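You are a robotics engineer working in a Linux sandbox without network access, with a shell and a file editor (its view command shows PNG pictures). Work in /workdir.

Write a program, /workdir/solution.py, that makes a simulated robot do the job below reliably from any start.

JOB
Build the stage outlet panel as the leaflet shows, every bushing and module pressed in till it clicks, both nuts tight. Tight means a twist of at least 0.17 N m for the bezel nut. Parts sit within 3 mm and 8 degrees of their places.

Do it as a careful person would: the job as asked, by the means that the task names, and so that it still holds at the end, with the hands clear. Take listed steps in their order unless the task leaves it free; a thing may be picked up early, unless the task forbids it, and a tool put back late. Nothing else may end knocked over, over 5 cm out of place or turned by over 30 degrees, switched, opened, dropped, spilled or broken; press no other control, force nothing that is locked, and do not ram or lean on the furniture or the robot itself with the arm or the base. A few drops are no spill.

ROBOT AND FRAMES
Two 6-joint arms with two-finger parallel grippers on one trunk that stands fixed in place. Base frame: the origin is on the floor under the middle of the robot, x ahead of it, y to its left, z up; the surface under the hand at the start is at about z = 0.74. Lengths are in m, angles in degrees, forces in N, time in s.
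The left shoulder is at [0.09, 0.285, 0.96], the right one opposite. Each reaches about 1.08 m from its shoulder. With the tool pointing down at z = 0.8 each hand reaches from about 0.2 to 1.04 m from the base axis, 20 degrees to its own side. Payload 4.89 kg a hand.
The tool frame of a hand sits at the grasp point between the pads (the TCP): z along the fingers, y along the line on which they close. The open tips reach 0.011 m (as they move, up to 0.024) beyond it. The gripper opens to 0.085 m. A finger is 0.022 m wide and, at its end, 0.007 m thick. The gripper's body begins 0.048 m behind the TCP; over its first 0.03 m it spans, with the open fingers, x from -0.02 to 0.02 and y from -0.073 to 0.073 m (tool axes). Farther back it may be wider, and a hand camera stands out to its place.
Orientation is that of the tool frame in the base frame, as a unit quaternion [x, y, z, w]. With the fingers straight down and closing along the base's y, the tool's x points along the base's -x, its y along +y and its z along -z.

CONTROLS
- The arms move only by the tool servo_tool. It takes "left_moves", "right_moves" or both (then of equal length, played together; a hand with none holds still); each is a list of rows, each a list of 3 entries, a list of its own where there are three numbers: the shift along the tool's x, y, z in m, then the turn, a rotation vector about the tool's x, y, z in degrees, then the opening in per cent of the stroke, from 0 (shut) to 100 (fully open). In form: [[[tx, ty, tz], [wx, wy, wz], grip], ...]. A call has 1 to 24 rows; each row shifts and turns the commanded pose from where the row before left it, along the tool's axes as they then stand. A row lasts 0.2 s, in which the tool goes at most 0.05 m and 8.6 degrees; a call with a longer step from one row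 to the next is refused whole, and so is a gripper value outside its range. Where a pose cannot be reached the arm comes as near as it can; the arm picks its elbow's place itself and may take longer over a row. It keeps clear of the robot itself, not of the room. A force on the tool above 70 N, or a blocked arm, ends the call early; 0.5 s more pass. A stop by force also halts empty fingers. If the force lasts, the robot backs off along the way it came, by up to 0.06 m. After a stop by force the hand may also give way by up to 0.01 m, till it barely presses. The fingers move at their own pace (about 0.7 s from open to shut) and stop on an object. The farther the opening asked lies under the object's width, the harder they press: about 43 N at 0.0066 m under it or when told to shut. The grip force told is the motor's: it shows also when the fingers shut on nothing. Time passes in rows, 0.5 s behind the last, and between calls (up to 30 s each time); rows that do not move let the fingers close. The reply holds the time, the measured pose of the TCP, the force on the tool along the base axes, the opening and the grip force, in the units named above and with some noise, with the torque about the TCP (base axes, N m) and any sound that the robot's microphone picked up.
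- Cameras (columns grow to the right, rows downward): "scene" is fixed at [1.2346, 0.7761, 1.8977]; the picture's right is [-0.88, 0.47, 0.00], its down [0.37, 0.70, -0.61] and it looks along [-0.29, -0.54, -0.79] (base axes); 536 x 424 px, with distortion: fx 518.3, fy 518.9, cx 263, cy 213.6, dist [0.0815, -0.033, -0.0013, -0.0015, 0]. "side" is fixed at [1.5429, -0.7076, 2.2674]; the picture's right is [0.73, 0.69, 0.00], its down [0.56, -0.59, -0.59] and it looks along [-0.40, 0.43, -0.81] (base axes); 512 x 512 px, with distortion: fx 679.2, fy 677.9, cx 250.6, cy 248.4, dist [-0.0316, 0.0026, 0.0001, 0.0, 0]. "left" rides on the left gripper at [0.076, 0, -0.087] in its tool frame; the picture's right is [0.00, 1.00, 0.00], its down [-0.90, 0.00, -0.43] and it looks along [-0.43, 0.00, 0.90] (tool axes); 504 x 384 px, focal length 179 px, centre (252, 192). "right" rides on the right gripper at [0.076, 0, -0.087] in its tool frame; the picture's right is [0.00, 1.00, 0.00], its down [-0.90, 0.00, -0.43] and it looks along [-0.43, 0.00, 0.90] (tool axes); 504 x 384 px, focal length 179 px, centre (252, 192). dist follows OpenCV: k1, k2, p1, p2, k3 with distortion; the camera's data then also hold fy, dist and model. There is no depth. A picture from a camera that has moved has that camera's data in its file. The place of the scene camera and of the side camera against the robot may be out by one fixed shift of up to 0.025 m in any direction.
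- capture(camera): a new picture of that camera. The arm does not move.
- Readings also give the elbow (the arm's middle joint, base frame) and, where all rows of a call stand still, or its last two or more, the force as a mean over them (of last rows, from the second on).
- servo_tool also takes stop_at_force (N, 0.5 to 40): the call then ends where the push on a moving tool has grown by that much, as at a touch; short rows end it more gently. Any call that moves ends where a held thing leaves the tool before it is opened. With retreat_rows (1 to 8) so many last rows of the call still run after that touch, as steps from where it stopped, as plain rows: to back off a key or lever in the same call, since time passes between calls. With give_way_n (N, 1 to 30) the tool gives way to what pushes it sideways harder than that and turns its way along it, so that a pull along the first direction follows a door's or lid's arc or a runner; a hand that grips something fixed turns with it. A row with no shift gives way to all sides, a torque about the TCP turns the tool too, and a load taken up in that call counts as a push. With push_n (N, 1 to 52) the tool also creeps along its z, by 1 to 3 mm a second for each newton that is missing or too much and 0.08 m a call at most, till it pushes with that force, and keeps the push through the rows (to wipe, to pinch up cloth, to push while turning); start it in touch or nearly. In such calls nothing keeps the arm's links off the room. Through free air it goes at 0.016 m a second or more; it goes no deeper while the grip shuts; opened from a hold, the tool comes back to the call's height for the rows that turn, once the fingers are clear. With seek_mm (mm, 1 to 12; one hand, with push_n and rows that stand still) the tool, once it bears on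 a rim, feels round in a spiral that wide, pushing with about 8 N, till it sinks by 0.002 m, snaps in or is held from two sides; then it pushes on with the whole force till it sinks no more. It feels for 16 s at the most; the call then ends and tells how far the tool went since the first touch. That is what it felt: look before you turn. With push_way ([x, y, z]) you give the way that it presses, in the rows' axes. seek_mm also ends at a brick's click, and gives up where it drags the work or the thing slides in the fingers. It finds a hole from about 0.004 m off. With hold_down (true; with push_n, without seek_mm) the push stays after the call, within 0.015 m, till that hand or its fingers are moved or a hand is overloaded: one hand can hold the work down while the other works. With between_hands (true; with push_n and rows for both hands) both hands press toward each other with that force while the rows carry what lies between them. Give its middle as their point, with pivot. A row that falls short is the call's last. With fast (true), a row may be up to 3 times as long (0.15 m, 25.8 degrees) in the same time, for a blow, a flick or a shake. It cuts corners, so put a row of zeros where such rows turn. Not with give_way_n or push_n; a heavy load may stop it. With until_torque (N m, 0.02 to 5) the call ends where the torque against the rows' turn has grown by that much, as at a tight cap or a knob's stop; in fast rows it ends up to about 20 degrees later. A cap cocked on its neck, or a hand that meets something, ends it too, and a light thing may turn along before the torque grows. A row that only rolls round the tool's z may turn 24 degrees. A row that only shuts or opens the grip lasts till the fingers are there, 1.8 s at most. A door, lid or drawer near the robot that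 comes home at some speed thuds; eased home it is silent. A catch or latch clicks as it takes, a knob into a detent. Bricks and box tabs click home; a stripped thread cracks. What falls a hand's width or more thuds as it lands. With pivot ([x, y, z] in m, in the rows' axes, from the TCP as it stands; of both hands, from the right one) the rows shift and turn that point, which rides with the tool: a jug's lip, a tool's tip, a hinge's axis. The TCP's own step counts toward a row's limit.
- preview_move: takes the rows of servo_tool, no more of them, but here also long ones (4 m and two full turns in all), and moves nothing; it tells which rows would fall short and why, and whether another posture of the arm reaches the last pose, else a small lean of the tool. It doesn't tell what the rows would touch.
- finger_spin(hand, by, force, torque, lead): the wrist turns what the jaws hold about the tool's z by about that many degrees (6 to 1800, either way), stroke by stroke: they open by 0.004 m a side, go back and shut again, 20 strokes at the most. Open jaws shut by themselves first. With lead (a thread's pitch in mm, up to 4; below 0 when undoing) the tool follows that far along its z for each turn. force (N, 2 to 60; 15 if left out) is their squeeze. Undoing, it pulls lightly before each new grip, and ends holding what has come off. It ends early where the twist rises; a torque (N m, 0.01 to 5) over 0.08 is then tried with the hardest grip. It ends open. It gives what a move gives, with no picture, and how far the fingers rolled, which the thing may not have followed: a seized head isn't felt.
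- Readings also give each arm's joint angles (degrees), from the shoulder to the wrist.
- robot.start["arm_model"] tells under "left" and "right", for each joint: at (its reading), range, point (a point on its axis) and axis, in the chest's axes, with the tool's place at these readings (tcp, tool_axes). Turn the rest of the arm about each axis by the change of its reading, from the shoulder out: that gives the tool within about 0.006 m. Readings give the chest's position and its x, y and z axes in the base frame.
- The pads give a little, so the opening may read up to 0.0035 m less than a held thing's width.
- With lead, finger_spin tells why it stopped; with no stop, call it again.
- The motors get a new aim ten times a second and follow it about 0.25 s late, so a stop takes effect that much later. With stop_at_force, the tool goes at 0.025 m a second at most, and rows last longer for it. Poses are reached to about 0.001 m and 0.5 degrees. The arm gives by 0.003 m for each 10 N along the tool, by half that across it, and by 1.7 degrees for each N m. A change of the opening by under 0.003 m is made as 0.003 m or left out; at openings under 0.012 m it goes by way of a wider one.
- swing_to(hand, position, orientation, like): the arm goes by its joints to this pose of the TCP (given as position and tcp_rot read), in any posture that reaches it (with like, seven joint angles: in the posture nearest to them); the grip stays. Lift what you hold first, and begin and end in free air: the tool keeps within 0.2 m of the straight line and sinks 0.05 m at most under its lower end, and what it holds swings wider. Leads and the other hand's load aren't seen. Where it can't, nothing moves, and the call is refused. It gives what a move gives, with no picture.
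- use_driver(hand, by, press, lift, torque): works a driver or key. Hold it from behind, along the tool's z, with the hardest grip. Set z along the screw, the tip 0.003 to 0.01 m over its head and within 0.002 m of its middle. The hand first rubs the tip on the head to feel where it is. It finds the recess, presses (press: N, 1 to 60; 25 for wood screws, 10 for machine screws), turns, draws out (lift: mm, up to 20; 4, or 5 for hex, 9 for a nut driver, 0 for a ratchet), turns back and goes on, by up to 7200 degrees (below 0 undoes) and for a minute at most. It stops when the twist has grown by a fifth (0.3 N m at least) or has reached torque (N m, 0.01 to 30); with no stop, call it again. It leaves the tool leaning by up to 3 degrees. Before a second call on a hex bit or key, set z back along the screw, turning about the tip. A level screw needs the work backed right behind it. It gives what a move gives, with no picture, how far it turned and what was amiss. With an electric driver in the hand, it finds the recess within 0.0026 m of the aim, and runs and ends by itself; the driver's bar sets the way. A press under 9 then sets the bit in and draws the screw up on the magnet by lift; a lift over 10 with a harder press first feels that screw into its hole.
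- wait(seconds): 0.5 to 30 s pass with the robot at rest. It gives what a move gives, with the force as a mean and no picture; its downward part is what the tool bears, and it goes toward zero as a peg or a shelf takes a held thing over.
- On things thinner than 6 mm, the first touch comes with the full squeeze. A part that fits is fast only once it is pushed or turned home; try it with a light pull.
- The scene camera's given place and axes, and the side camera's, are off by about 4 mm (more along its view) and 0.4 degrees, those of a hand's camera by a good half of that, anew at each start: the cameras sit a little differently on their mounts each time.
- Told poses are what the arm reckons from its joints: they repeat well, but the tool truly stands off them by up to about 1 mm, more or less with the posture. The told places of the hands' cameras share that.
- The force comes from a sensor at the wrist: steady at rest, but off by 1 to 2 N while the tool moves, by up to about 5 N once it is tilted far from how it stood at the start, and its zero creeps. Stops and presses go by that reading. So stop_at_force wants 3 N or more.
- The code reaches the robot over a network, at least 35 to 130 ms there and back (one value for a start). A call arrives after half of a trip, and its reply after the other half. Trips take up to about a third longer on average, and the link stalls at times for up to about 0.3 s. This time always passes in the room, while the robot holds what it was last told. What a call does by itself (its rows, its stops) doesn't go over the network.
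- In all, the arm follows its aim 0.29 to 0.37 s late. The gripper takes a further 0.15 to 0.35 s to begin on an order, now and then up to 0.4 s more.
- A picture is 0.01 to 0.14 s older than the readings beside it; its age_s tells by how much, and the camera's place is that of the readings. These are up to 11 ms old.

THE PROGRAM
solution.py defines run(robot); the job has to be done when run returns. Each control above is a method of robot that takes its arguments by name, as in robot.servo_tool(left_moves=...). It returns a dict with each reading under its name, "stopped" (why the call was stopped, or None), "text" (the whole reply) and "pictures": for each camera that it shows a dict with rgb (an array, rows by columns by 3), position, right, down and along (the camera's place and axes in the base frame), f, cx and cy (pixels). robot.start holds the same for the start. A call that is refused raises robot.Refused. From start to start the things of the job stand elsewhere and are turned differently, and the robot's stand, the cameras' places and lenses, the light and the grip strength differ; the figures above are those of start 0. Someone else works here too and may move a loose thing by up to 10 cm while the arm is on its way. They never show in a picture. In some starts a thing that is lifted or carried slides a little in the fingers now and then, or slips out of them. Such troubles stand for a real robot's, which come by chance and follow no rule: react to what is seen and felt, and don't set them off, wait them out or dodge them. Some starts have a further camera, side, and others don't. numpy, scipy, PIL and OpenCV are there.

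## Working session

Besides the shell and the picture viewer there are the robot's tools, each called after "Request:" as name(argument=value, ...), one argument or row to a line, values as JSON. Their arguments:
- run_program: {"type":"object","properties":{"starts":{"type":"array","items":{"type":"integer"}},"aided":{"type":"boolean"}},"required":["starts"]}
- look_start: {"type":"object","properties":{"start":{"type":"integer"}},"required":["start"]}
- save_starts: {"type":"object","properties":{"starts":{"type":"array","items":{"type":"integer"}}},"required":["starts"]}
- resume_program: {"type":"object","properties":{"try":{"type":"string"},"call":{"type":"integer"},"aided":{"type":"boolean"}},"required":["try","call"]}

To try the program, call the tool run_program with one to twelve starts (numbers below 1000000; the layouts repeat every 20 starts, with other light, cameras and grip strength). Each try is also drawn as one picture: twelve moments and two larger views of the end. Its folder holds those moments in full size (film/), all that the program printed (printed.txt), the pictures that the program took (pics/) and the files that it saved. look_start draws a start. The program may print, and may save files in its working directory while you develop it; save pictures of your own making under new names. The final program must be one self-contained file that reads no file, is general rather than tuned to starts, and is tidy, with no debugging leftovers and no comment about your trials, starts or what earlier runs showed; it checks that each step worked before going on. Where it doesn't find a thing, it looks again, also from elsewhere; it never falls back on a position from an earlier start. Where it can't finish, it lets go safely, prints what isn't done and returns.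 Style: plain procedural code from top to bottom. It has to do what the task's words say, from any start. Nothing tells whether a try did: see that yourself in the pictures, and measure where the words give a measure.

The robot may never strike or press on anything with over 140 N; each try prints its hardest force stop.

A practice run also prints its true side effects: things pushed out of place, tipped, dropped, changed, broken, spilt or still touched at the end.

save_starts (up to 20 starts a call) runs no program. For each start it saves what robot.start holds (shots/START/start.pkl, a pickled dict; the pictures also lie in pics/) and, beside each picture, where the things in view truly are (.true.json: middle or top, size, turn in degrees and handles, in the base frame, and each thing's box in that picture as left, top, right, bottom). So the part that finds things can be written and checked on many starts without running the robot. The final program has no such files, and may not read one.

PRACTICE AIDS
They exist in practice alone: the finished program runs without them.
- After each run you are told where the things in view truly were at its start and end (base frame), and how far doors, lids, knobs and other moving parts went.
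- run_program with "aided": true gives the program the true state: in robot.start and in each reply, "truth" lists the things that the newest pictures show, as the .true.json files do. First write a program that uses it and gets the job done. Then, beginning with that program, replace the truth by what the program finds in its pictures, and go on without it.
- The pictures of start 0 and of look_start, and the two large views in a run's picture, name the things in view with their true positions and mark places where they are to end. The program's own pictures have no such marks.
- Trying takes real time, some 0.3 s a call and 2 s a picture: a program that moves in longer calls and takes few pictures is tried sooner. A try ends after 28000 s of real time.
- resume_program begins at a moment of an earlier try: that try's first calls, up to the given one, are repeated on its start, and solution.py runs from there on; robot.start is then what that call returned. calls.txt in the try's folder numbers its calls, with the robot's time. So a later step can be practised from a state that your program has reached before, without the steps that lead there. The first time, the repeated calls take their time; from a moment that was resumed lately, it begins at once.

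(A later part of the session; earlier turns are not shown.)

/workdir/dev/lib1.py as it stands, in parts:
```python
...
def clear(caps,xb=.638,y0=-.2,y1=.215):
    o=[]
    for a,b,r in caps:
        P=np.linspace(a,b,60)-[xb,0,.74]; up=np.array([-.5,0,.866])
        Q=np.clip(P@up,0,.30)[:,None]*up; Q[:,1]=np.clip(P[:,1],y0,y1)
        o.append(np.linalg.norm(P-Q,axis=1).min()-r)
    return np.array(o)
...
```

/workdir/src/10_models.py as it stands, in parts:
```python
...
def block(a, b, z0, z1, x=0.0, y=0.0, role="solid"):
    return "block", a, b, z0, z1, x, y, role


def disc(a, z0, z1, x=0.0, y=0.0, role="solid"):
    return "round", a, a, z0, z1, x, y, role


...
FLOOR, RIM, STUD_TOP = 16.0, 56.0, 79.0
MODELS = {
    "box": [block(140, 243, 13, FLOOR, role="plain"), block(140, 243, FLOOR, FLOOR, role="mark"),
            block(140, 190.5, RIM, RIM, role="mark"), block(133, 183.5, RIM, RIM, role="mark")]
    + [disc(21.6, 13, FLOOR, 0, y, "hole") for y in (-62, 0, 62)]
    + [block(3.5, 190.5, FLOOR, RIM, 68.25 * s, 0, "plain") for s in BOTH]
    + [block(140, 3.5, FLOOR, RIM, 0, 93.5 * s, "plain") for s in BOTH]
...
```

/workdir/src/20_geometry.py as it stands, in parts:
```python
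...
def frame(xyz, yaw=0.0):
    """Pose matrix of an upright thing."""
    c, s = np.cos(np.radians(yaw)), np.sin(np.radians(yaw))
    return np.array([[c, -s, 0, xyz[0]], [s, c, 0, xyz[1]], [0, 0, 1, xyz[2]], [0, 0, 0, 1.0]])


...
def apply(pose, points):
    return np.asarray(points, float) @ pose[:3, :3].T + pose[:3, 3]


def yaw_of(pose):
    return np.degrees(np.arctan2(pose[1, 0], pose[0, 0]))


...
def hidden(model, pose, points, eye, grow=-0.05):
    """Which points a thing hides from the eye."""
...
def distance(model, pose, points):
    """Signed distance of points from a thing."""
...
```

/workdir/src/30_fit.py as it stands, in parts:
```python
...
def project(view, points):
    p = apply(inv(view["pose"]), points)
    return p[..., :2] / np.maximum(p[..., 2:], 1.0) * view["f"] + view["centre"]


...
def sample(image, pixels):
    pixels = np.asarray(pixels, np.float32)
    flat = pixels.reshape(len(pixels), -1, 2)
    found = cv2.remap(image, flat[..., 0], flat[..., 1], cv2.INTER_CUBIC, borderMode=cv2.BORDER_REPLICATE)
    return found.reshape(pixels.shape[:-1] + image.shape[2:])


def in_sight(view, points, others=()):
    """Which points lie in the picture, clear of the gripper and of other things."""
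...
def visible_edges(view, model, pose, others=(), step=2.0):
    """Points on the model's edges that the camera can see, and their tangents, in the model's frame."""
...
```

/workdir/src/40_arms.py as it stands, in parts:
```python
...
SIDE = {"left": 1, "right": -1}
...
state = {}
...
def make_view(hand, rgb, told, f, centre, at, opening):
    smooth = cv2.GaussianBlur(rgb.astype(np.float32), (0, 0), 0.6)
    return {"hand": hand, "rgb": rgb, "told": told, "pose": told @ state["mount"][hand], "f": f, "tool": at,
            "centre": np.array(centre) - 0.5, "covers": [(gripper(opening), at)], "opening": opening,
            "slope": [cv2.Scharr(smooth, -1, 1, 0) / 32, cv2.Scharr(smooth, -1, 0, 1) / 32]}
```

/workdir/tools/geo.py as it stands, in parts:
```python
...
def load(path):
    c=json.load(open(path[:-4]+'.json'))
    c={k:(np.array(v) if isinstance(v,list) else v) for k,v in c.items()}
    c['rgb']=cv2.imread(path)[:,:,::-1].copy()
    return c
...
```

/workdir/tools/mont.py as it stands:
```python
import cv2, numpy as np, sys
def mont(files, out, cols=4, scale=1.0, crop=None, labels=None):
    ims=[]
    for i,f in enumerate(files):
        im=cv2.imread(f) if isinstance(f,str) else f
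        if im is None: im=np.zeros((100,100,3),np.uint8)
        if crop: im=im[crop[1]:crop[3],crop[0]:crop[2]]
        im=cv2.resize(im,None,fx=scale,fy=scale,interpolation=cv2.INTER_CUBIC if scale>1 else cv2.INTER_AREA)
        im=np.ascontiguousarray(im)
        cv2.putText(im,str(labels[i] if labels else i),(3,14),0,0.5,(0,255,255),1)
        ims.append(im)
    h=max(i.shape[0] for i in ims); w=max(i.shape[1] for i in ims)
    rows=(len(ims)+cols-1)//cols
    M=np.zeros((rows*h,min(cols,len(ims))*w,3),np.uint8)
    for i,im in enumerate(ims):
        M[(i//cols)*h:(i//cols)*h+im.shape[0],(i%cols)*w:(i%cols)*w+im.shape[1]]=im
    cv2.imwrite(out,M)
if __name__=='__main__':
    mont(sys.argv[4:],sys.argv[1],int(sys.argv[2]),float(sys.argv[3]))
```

View /workdir/v/a.png

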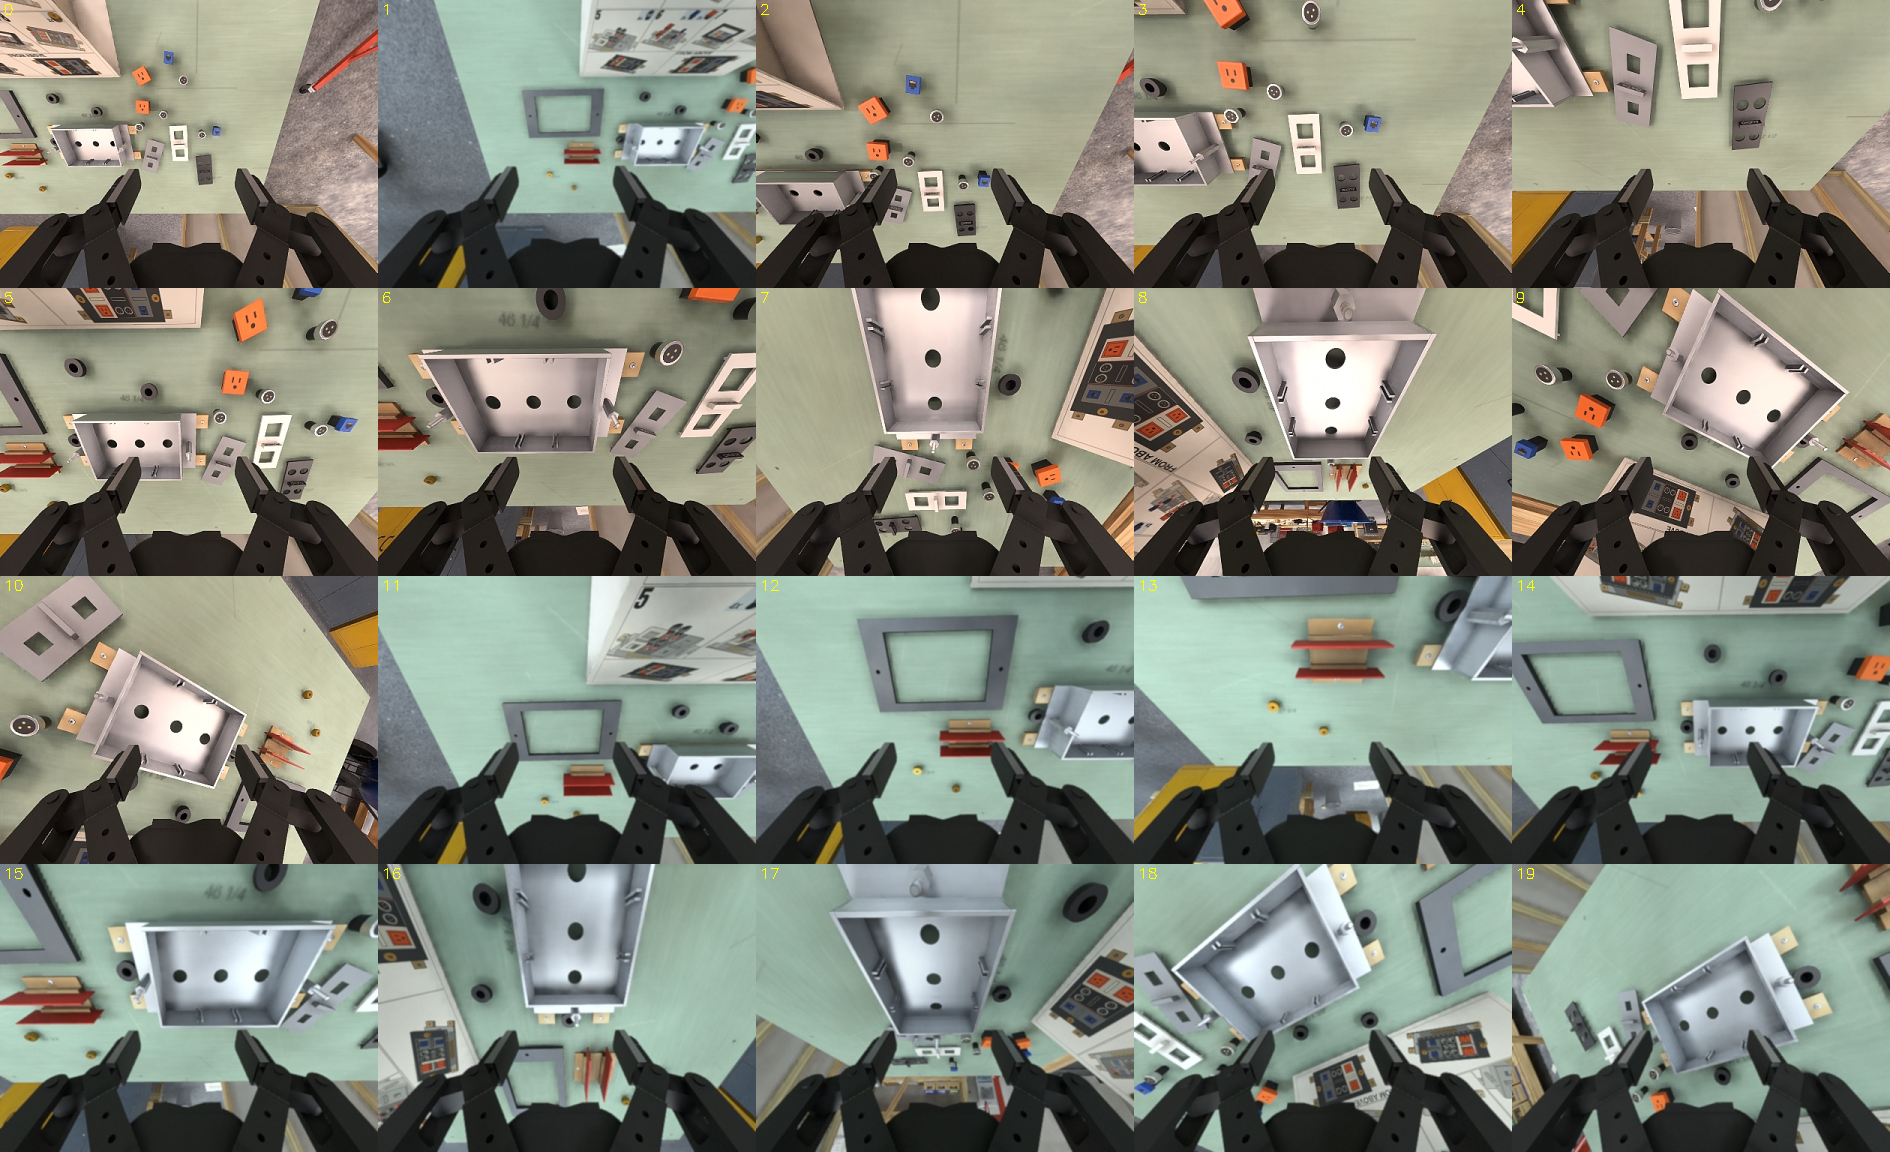

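View /workdir/v/b.png

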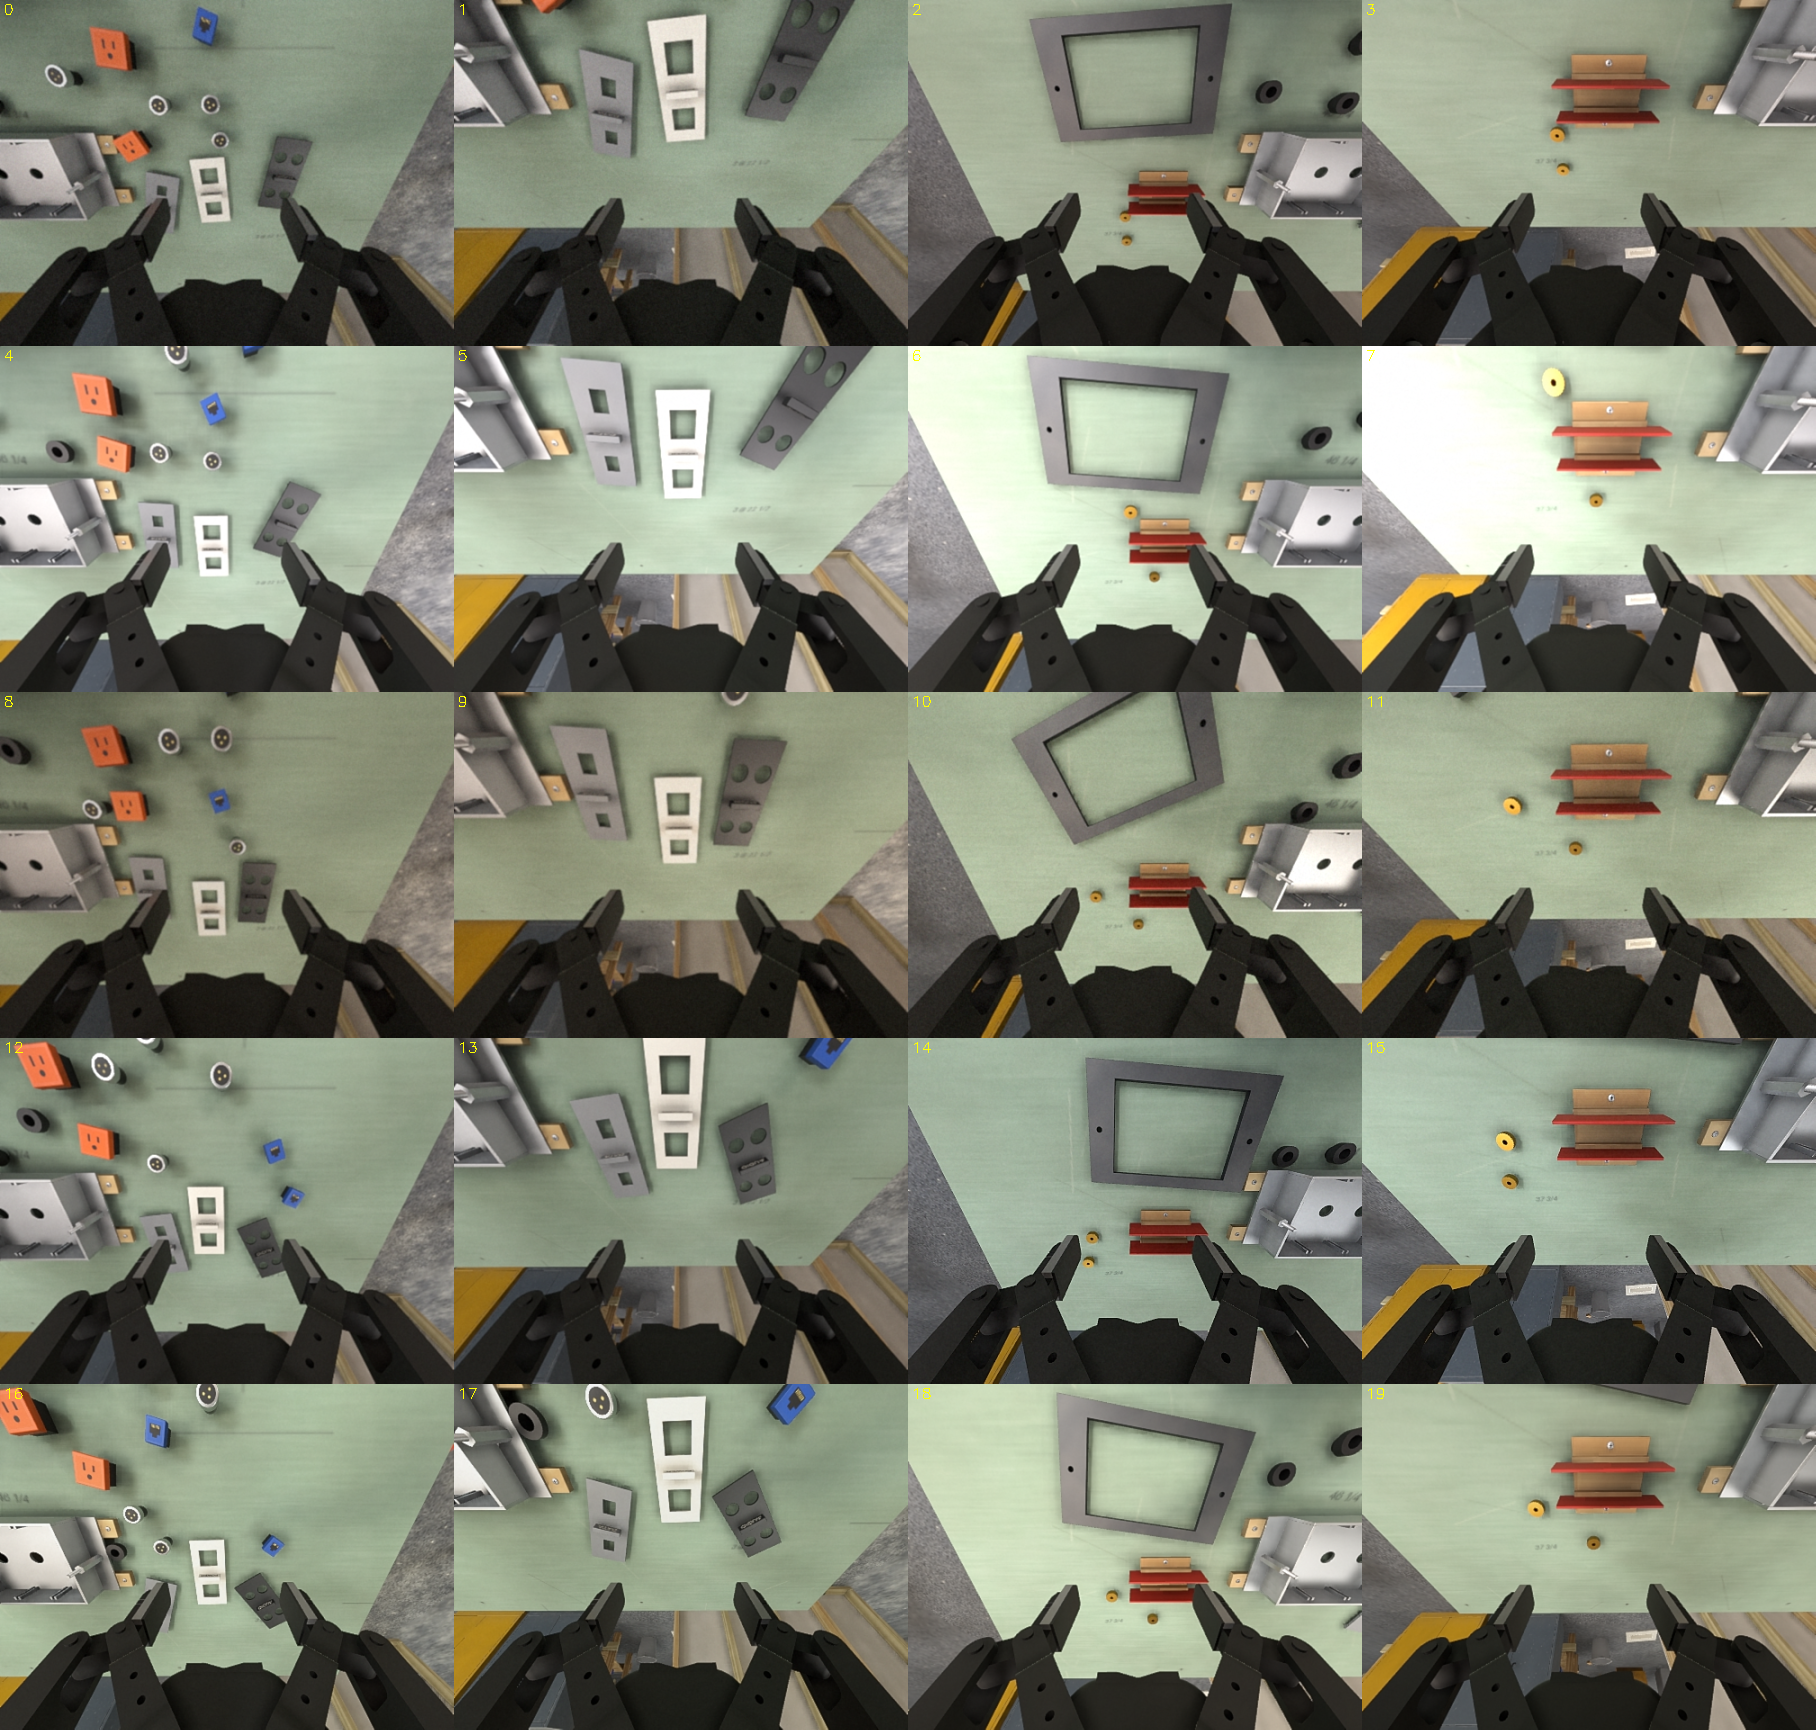

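```bash
cd /workdir && cat > tools/off.py <<'EOF'
import sys,glob,json,pickle,itertools,time; sys.path.insert(0,'/workdir/tools')
for f in sorted(glob.glob('/workdir/src/*.py')): exec(compile(open(f).read(),f,'exec'))
from mont import mont
np.set_printoptions(precision=2,suppress=True,linewidth=170,legacy='1.25')
NAMES={'cable bushing':'bushing','barrier strip':'strip','power faceplate':'power plate','audio faceplate':'audio plate','data faceplate':'data plate','panel bezel':'bezel'}
def true_things(truth):
    out=[]
    for t in truth or []:
        k=NAMES.get(t['name'],t['name']); c=np.array(t['centre'])*1000
        out.append((k,frame((c[0],c[1],t['foot_top_z'][0]*1000),t['yaw']-(0 if k=='strip' else 90))))
    return out
def survey_views(run,s):
    state.clear(); state.update(mount={h:np.eye(4) for h in SIDE},things=[],table=740.0)
    raw=pickle.load(open(f'/workdir/runs/{run:03d}_start{s}/views.pkl','rb'))
    vs=[make_view(r['hand'],r['rgb'],r['told'],r['f'],(252,192),r['tool'],r['opening']) for r in raw]
    tt={}
    for r in raw:
        for k,p in true_things(r['truth']): tt[(k,*p[:2,3])]=(k,p)
    return vs,list(tt.values())
def draw(view,model,pose,size=400,pad=8,others=()):
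    p,t=visible_edges(view,model,pose,others,2.0); px=project(view,apply(pose,p))
    if len(px)==0: return np.zeros((size,size,3),np.uint8)
    c=(px.min(0)+px.max(0))/2; k=size/((px.max(0)-px.min(0)).max()+2*pad)
    M=np.array([[k,0,size/2-k*c[0]],[0,k,size/2-k*c[1]]])
    im=cv2.warpAffine(view['rgb'][:,:,::-1],M,(size,size),flags=cv2.INTER_CUBIC)
    for q in (px-c)*k+size/2: cv2.circle(im,(int(round(q[0])),int(round(q[1]))),1,(255,0,255),-1)
    return im
EOF
cat > /tmp/a.py <<'EOF'
exec(open('/workdir/tools/off.py').read())
import collections
D=collections.defaultdict(list)
P={'bushing':[(11,0,18),(0,11,18),(-11,0,18)],'power plate':[(60,20,10),(-60,-20,10),(36,23,10)],'data plate':[(60,20,10),(-60,-20,10),(36,20,10)],'audio plate':[(60,0,10),(-60,0,10)],'bezel':[(40,107,10),(-40,-107,10),(40,-107,10)],'power module':[(12,12,32),(-13,-13,32)],'data module':[(10,8,32),(10,-8,32)],'audio module':[(0,0,32)],'strip':[(0,0,32)]}
for s in (2,9,14,17,5,11):
    vs,tt=survey_views(8,s)
    for v in vs:
        lg=np.log(cv2.GaussianBlur(v['rgb'].astype('f4'),(0,0),0.7)+12)
        F=np.dstack([lg[...,1]-(lg[...,0]+lg[...,2])/2,lg[...,0]-lg[...,2],lg.mean(2)])
        top=F[:200].reshape(-1,3); g=top[top[:,0]>np.percentile(top[:,0],60)]
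        ref=np.median(g,0); D['ref'].append(ref)
        for k,T in tt:
            p=apply(T,P[k]); ok=in_sight(v,p,[(MODELS['box'],frame((865,0,740)))])&(norm(p-v['pose'][:3,3],axis=1)<330)
            if ok.any(): D[k]+=list(sample(F,project(v,p[ok]))-ref)
        for k,p in (('box',[(835,31,756),(895,-31,756)]),('cleat',[(815,140,753),(915,-140,753),(825,-130,753)]),('table',[(1000,0,740),(1080,100,740),(700,450,740),(980,-150,740),(850,-450,740)]),('leaf',[(628,0,755),(628,180,755),(628,-170,755)])):
            p=np.array(p,float); ok=in_sight(v,p+[0,0,2],[(MODELS['box'],frame((865,0,740)))])&(norm(p-v['pose'][:3,3],axis=1)<330)
            if ok.any(): D[k]+=list(sample(F,project(v,p[ok]))-ref)
for k,v in D.items():
    v=np.array(v); print(k.ljust(14),len(v),*[np.percentile(v[:,i],[2,15,50,85,98]) for i in range(3)])
EOF
python3 /tmp/a.py
```

```text
ref            120 [0.08 0.1  0.11 0.12 0.13] [-0.08  0.02  0.07  0.13  0.15] [4.82 4.92 5.07 5.23 5.36]
power module   112 [-0.24 -0.19 -0.16 -0.13 -0.1 ] [0.7  0.87 1.08 1.3  1.41] [-0.36 -0.23 -0.11 -0.06  0.03]
audio module   90 [-0.12 -0.11 -0.07 -0.04 -0.02] [-0.01  0.07  0.15  0.21  0.25] [-0.82 -0.7  -0.41 -0.2   0.05]
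table          108 [-0.06 -0.01 -0.    0.    0.01] [-0.02 -0.01  0.01  0.03  0.03] [-0.03  0.    0.05  0.2   0.26]
leaf           72 [-0.26 -0.1  -0.09 -0.08  0.  ] [-0.02  0.06  0.07  0.1   1.06] [-0.74 -0.3   0.03  0.15  0.3 ]
power plate    36 [-0.11 -0.11 -0.1  -0.08 -0.07] [-0.05 -0.03 -0.02  0.03  0.04] [0.29 0.36 0.44 0.51 0.54]
audio plate    17 [-0.13 -0.12 -0.12 -0.11 -0.1 ] [-0.04 -0.04 -0.02 -0.01  0.  ] [-0.67 -0.58 -0.42 -0.33 -0.27]
data plate     66 [-0.13 -0.12 -0.12 -0.11 -0.11] [-0.07 -0.05 -0.03 -0.02 -0.01] [-0.04  0.01  0.05  0.16  0.22]
data module    27 [-0.23 -0.22 -0.2  -0.15 -0.09] [-1.03 -0.93 -0.77 -0.5  -0.26] [-0.46 -0.32 -0.28 -0.15 -0.08]
cleat          132 [-0.12 -0.11 -0.07 -0.05 -0.02] [-0.03  0.03  0.24  0.32  0.41] [-0.15  0.02  0.17  0.3   0.42]
bushing        434 [-0.14 -0.13 -0.11 -0.08 -0.02] [-0.07 -0.04 -0.01  0.02  0.05] [-1.55 -0.99 -0.7  -0.43 -0.15]
box            138 [-0.13 -0.12 -0.12 -0.11 -0.08] [-0.11 -0.05 -0.03 -0.01  0.01] [0.   0.14 0.33 0.47 0.61]
bezel          52 [-0.13 -0.13 -0.12 -0.11 -0.11] [-0.05 -0.04 -0.02  0.    0.02] [-0.5  -0.44 -0.17 -0.05  0.06]
strip          42 [-0.56 -0.52 -0.48 -0.38 -0.3 ] [0.73 0.91 1.13 1.26 1.37] [-1.26 -1.18 -0.9  -0.53 -0.23]
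```

```bash
cd /workdir && python3 - <<'EOF'
import sys; sys.path.insert(0,'tools')
from mont import mont
import glob,cv2
f=sorted(x for x in glob.glob('runs/008_start11/pics/*.png') if '000_' not in x)
a=cv2.imread('shots/11/pics/000_scene.png')
mont([f[0],f[1],f[2],f[11],a,'shots/0/pics/000_side.png'],'v/a.png',3,1.2)
EOF
```

```text
(no output)
```

View /workdir/v/a.png

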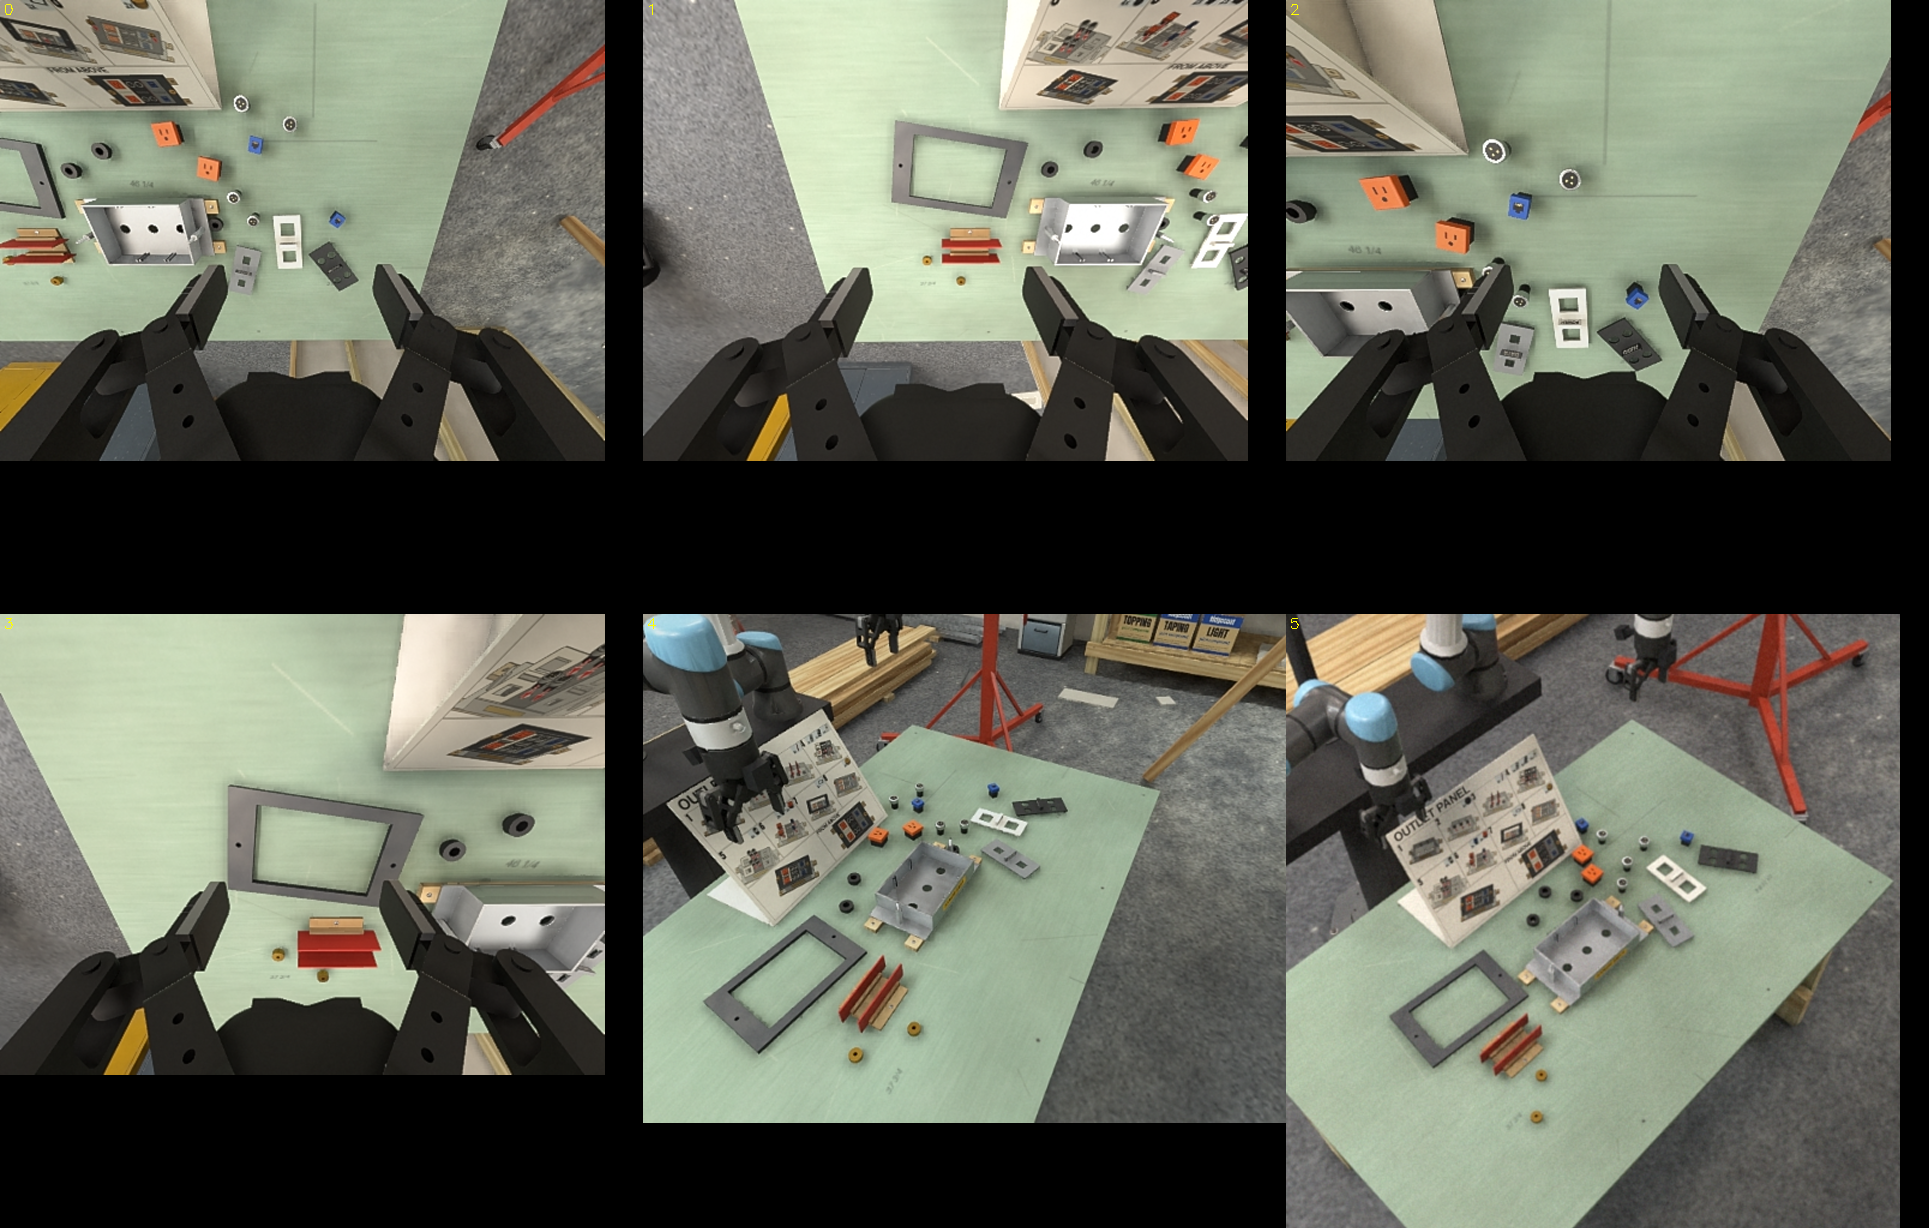

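```bash
cd /workdir && cat > src/50_finding.py <<'EOF'
# ------------------------------------------------------------------ finding things

CELL = 2.0


def ramp(value, nil, full):
    return np.clip((value - nil) / (full - nil), 0, 1)


def colours(view):
    """How much each pixel looks like each colour, judged against the green table top."""
    if "colours" in view:
        return view["colours"]
    rows, columns = view["rgb"].shape[:2]
    pixels = np.mgrid[1.5:rows:4, 1.5:columns:4][::-1].transpose(1, 2, 0)
    rays = np.dstack([(pixels - view["centre"]) / view["f"], np.ones(pixels.shape[:2])]).reshape(-1, 3)
    covered = np.any([hidden(model, pose, apply(view["pose"], 400 * rays), view["pose"][:3, 3], 3.0)
                      for model, pose in view["covers"]], axis=0)
    free = cv2.resize(np.float32(~covered).reshape(pixels.shape[:2]), (columns, rows))
    logs = np.log(cv2.GaussianBlur(view["rgb"].astype(np.float32), (0, 0), 0.7) + 12)
    green, warm, light = logs @ np.float32([-0.5, 1, -0.5]), logs @ np.float32([1, 0, -1]), logs.mean(2)
    if view["hand"] not in state["table colour"]:
        table = (free > 0.9) & (green > np.percentile(green[free > 0.9], 60))
        state["table colour"][view["hand"]] = np.median(green[table]), np.median(warm[table])
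    green, warm = green - state["table colour"][view["hand"]][0], warm - state["table colour"][view["hand"]][1]
    table = free * ramp(green, -0.06, -0.03) * ramp(abs(warm), 0.15, 0.08) * ramp(light, 4.0, 4.4) + 1e-4
    light = light - cv2.blur(cv2.blur(light * table, (81, 81)), (81, 81)) / cv2.blur(cv2.blur(table, (81, 81)), (81, 81))
    grey = np.maximum(ramp(green, -0.035, -0.085), ramp(light, -0.7, -1.0)) * ramp(abs(warm - 0.03), 0.4, 0.2)
    hue = green / np.maximum(warm, 0.1)
    view["colours"] = {
        "free": free, "grey": grey, "pale": grey * ramp(light, -0.5, -0.2), "dark": grey * ramp(light, -0.05, -0.4),
        "blue": ramp(warm, -0.15, -0.4), "orange": ramp(warm, 0.5, 0.8) * ramp(abs(hue + 0.15), 0.18, 0.1),
        "red": ramp(warm, 0.2, 0.5) * ramp(hue, -0.25, -0.35), "brass": ramp(warm, 0.2, 0.45) * ramp(hue, -0.05, 0.03)}
    return view["colours"]


def plan_view(views, colour, xs, ys, z):
    """How much the views agree on the colour at each place of a level; 0 where none shows it."""
    points = np.dstack([*np.meshgrid(xs, ys, indexing="ij"), np.full((len(xs), len(ys)), z)])
    total, weights = 0.0, 1e-15
    for view in views:
        pixels, way = np.float32(project(view, points)), view["pose"][:3, 3] - points
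        weight = cv2.remap(colours(view)["free"], pixels, None, cv2.INTER_LINEAR) * (way[..., 2] / (way ** 2).sum(2)) ** 3
        total = total + weight * cv2.remap(colours(view)[colour], pixels, None, cv2.INTER_LINEAR)
        weights = weights + weight
    return np.float32(total / weights)


def stencil(model, pose, z, size):
    """Weights that count the colour within a level cut through the model, and against it just outside."""
    steps = np.arange(-size, size + 1) * CELL
    points = np.dstack([*np.meshgrid(steps, steps, indexing="ij"), np.full((len(steps),) * 2, z)])
    gap = distance(model, pose, points.reshape(-1, 3)).reshape(points.shape[:2])
    inside, outside = ramp(gap, 0.5, -1.5), ramp(gap, 0.5, 3) * ramp(gap, 10, 6)
    return inside / inside.sum(), outside / outside.sum()


def candidates(views, kind, middle, reach, count):
    """The likeliest places of a kind of thing within reach of the middle, as (score, pose)."""
    model, colour, (low, high), yaws = LOOKS[kind]
    size = int((max(np.hypot(p[1], p[2]) for p in model) / 2 + 10) / CELL)
    xs, ys = [m + CELL * np.arange(-int(r / CELL) - size, int(r / CELL) + size + 1) for m, r in zip(middle, reach)]
    lower, upper = [plan_view(views, colour, xs, ys, state["table"] + z) for z in (low, high)]
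    best, turned = np.full(upper.shape, -1.0), np.zeros(upper.shape)
    for yaw in yaws:
        inside, outside = stencil(model, frame((0, 0, 0), yaw), (low + high) / 2, size)
        score = cv2.filter2D(np.minimum(lower, upper), -1, inside) - cv2.filter2D(np.minimum(lower, upper), -1, outside)
        turned[score > best] = yaw
        best = np.maximum(best, score)
    best, turned, xs, ys = best[size:-size, size:-size], turned[size:-size, size:-size], xs[size:-size], ys[size:-size]
    found = []
    for _ in range(count):
        i, j = np.unravel_index(np.argmax(best), best.shape)
        found.append((best[i, j], frame((xs[i], ys[j], state["table"]), turned[i, j])))
        best[np.hypot(xs[:, None] - xs[i], ys - ys[j]) < 22] = -1
    return found


EOF
cat >> src/10_models.py <<'EOF'
HALF_TURN = np.arange(-90, 90, 4)
LOOKS = {
    "leaflet": ([block(140, 420, 0, 6)], "grey", (2, 4), np.arange(-30, 31, 2)),
    "box": ([block(140, 190.5, FLOOR, RIM)], "grey", (FLOOR, RIM), np.arange(-45, 46, 3)),
    "bezel": (MODELS["bezel"], "grey", (2, 10), np.arange(-90, 90, 2)),
    "strip": (MODELS["strip"], "red", (25, 42), np.arange(-90, 90, 3)),
    "power plate": (MODELS["power plate"], "pale", (7, 10), HALF_TURN),
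    "data plate": (MODELS["data plate"], "grey", (7, 10), HALF_TURN),
    "audio plate": (MODELS["audio plate"], "dark", (7, 10), HALF_TURN),
    "power module": (MODELS["power module"], "orange", (24, 32), np.arange(-45, 45, 6)),
    "data module": (MODELS["data module"], "blue", (24, 32), np.arange(-90, 90, 10)),
    "bushing": ([disc(30, 8, 18)], "dark", (9, 18), [0]),
    "audio module": (MODELS["audio module"], "grey", (24, 32), [0]),
    "nut": ([disc(22, 0, 11)], "brass", (2, 11), [0]),
}


EOF
sed -i "s/things=\[\],table=740.0)/things=[],table=740.0); state['table colour']={}/" tools/off.py
cat > /tmp/a.py <<'EOF'
exec(open('/workdir/tools/off.py').read())
N={'leaflet':1,'box':1,'bezel':1,'strip':2,'power plate':1,'data plate':1,'audio plate':1,'power module':2,'data module':2,'bushing':3,'audio module':4,'nut':2}
ims=[]
for s in (2,9,14,17,5,11):
    vs,tt=survey_views(8,s); print('start',s)
    use=vs[:8]+vs[11:17]
    for k in LOOKS:
        t0=time.time()
        c=candidates(vs[:2] if k in('leaflet','box') else use,k,(850,0),(330,560),N[k]+2)
        o=[]
        for sc,T in c:
            m=[(kk,P) for kk,P in tt if norm(P[:2,3]-T[:2,3])<12]
            o.append(f"{sc:.2f}"+(f"[{norm(m[0][1][:2,3]-T[:2,3]):.0f}{'' if m[0][0]==k else ' '+m[0][0]}]" if m else f"({T[0,3]:.0f},{T[1,3]:.0f},{yaw_of(T):.0f})"))
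        print('  ',k,*o,f'{time.time()-t0:.1f}s')
    xs,ys=np.arange(500,1150,1.5),np.arange(-550,550,1.5)
    ims.append((np.dstack([np.minimum(plan_view(use,c,xs,ys,740+a),plan_view(use,c,xs,ys,740+b)) for c,a,b in (('grey',24,32),('pale',32,32),('dark',9,18))])*255).astype('u1'))
mont(ims,'v/a.png',2,1.3)
EOF
python3 /tmp/a.py
```

```text
start 2
   leaflet 0.59(560,-84,0) 0.56(588,-84,0) 0.50(920,32,-4) 2.6s
   box 0.66(584,-200,0) 0.60(870,-52,-3) 0.56(584,-222,0) 1.5s
   bezel 0.89[3] 0.40(798,-340,2) 0.39(742,-340,0) 5.8s
   strip 0.81[1] 0.77[1] 0.66(896,-298,-90) 0.66(896,-254,-90) 2.2s
   power plate 0.73[4] 0.62[4 data plate] 0.35(974,174,-18) 2.8s
   data plate 0.83[4] 0.70[3 audio plate] 0.64[4 power plate] 2.7s
   audio plate 0.81[3] 0.44(1034,394,6) 0.36(950,386,6) 2.2s
   power module 0.87[5] 0.87[3] 0.24(738,166,-3) 0.23(646,218,21) 0.7s
   data module 0.76(612,274,-10) 0.74[4] 0.07(634,272,0) 0.07(642,48,-90) 0.8s
   bushing 0.79[1] 0.78[1] 0.63[2] 0.47(1040,406,0) 0.46(934,366,0) 0.5s
   audio module 0.75[6 bushing] 0.69[4] 0.66[2 bushing] 0.63[5] 0.57[5] 0.52[3] 0.4s
   nut 0.87(1016,-404,0) 0.85(1088,-300,0) 0.23(522,-8,0) 0.03(584,-30,0) 0.5s
start 9
   leaflet 0.93(560,-4,0) 0.77(560,18,0) 0.76(560,-26,0) 2.1s
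   box 0.65(868,-40,-3) 0.64(868,34,3) 0.64(566,-122,0) 1.3s
   bezel 0.86[2] 0.39(758,-330,4) 0.37(702,-334,4) 6.2s
   strip 0.73[3] 0.72[3] 0.59(896,-300,-90) 0.58(898,-256,-90) 2.2s
   power plate 0.92[4] 0.66[4 data plate] 0.43(562,178,2) 2.6s
   data plate 0.90[4] 0.83[4 power plate] 0.66[5 audio plate] 2.4s
   audio plate 0.79[5] 0.40(836,434,-10) 0.39(916,422,-10) 2.5s
   power module 0.87[3] 0.83[4] 0.23(692,168,-9) 0.22(824,162,27) 0.8s
   data module 0.83(592,314,-30) 0.77[4] 0.11(652,306,0) 0.03(618,124,-90) 0.9s
   bushing 0.81[4] 0.80[4] 0.75[3] 0.53(818,422,0) 0.47(822,446,0) 0.5s
   audio module 0.76[4] 0.72[4] 0.67[6] 0.66[8 bushing] 0.64[5] 0.51(816,442,0) 0.6s
   nut 0.89(1042,-348,0) 0.86(972,-350,0) 0.02(554,58,0) 0.01(568,-96,0) 0.6s
start 14
   leaflet 0.88(562,-8,0) 0.71(562,-30,0) 0.71(562,14,0) 2.2s
   box 0.65(872,-32,0) 0.62(572,110,0) 0.61(870,40,6) 1.5s
   bezel 0.91[5] 0.41(710,-338,-4) 0.40(766,-342,-4) 7.2s
   strip 0.78[5] 0.78[3] 0.65(900,-298,-90) 0.64(938,-298,-90) 2.7s
   power plate 0.92[2] 0.69[2 data plate] 0.42(880,300,2) 2.7s
   data plate 0.90[2] 0.82[2 power plate] 0.67[3 audio plate] 2.5s
   audio plate 0.80[3] 0.40(838,448,-22) 0.39(914,418,-22) 2.1s
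   power module 0.82[3] 0.80[4] 0.22(696,192,-3) 0.22(764,194,-9) 0.7s
   data module 0.79[3] 0.78(638,356,10) 0.07(688,302,30) 0.06(660,356,0) 0.7s
   bushing 0.81[3] 0.80[4] 0.77[3] 0.52(818,438,0) 0.50(828,462,0) 0.4s
   audio module 0.74[4] 0.70[3] 0.68[3] 0.65[6 bushing] 0.64[4] 0.64[7 bushing] 0.4s
   nut 0.88(1010,-288,0) 0.69(858,-336,0) 0.02(560,48,0) 0.01(574,-94,0) 0.4s
start 17
   leaflet 0.87(562,56,0) 0.72(562,78,0) 0.72(562,34,0) 1.9s
   box 0.63(572,-66,0) 0.63(868,-36,-3) 0.62(568,172,0) 1.2s
   bezel 0.92[2] 0.41(688,-356,22) 0.41(740,-334,22) 6.4s
   strip 0.81[1] 0.76[1] 0.66(896,-298,-90) 0.65(896,-254,-90) 2.3s
   power plate 0.90[1] 0.68[2 data plate] 0.45(564,236,2) 2.2s
   data plate 0.90[2] 0.82[3 power plate] 0.66[2 audio plate] 2.3s
   audio plate 0.68[2] 0.34(670,-260,22) 0.33(976,382,-2) 2.2s
   power module 0.89[2] 0.87[2] 0.26(768,170,3) 0.24(702,160,3) 0.7s
   data module 0.81(634,334,20) 0.80[3] 0.09(612,332,0) 0.08(740,318,0) 0.7s
   bushing 0.85[3] 0.84[1] 0.66[4] 0.51(876,372,0) 0.46(878,398,0) 0.5s
   audio module 0.68[3] 0.67[3] 0.59[1] 0.59[4 bushing] 0.56[0] 0.54[9 bushing] 0.4s
   nut 0.91(940,-408,0) 0.89(1014,-322,0) 0.01(556,130,0) 0.01(610,-48,0) 0.4s
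start 5
   leaflet 0.90(562,0,0) 0.74(562,-22,0) 0.72(562,22,0) 1.8s
   box 0.63(872,-32,-3) 0.63(568,116,0) 0.63(872,28,0) 1.2s
   bezel 0.92[1] 0.41(720,-270,-4) 0.40(750,-250,-4) 5.8s
   strip 0.80[1] 0.74[1] 0.66(896,-252,-90) 0.65(896,-296,-90) 2.1s
   power plate 0.91[5] 0.68[4 data plate] 0.44(562,180,2) 2.0s
   data plate 0.89[4] 0.81[5 power plate] 0.65[5 audio plate] 2.0s
   audio plate 0.80[5] 0.40(920,386,26) 0.39(994,420,26) 2.2s
   power module 0.87[5] 0.85[3] 0.23(758,172,-9) 0.22(674,140,3) 0.7s
   data module 0.78(768,394,20) 0.76[5] 0.10(746,392,0) 0.05(814,434,-10) 0.8s
   bushing 0.79[1] 0.78[2] 0.70[3] 0.49(900,390,0) 0.49(910,364,0) 0.5s
   audio module 0.73[4] 0.71[5] 0.70[5] 0.68[3 bushing] 0.64[5 bushing] 0.61[5] 0.5s
   nut 0.89(928,-414,0) 0.88(990,-428,0) 0.01(554,60,0) 0.01(566,-78,0) 0.4s
start 11
   leaflet 0.80(560,-26,0) 0.63(560,-48,0) 0.62(560,-4,0) 2.4s
   box 0.66(870,-32,-3) 0.63(570,-142,0) 0.63(568,92,0) 1.7s
   bezel 0.89[3] 0.40(722,-306,-8) 0.40(776,-314,-8) 8.1s
   strip 0.80[1] 0.76[3] 0.66(898,-296,-90) 0.66(896,-252,-90) 2.6s
   power plate 0.92[4] 0.61[3 data plate] 0.42(564,-204,2) 2.9s
   data plate 0.84[3] 0.82[4 power plate] 0.63[6 audio plate] 2.7s
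   audio plate 0.78[6] 0.39(944,382,38) 0.38(1010,430,34) 2.5s
   power module 0.83[3] 0.81[4] 0.25(672,108,9) 0.20(738,172,-9) 1.0s
   data module 0.73(692,244,-10) 0.71[7] 0.07(820,410,-30) 0.06(670,244,0) 1.1s
   bushing 0.76[2] 0.74[2] 0.55[3] 0.47(922,382,0) 0.44(936,362,0) 0.7s
   audio module 0.80[4] 0.77[5] 0.67[3 bushing] 0.66[4] 0.63[4] 0.58[4 bushing] 0.7s
   nut 0.87(956,-378,0) 0.86(1020,-292,0) 0.02(574,-116,0) 0.01(564,32,0) 0.7s
```

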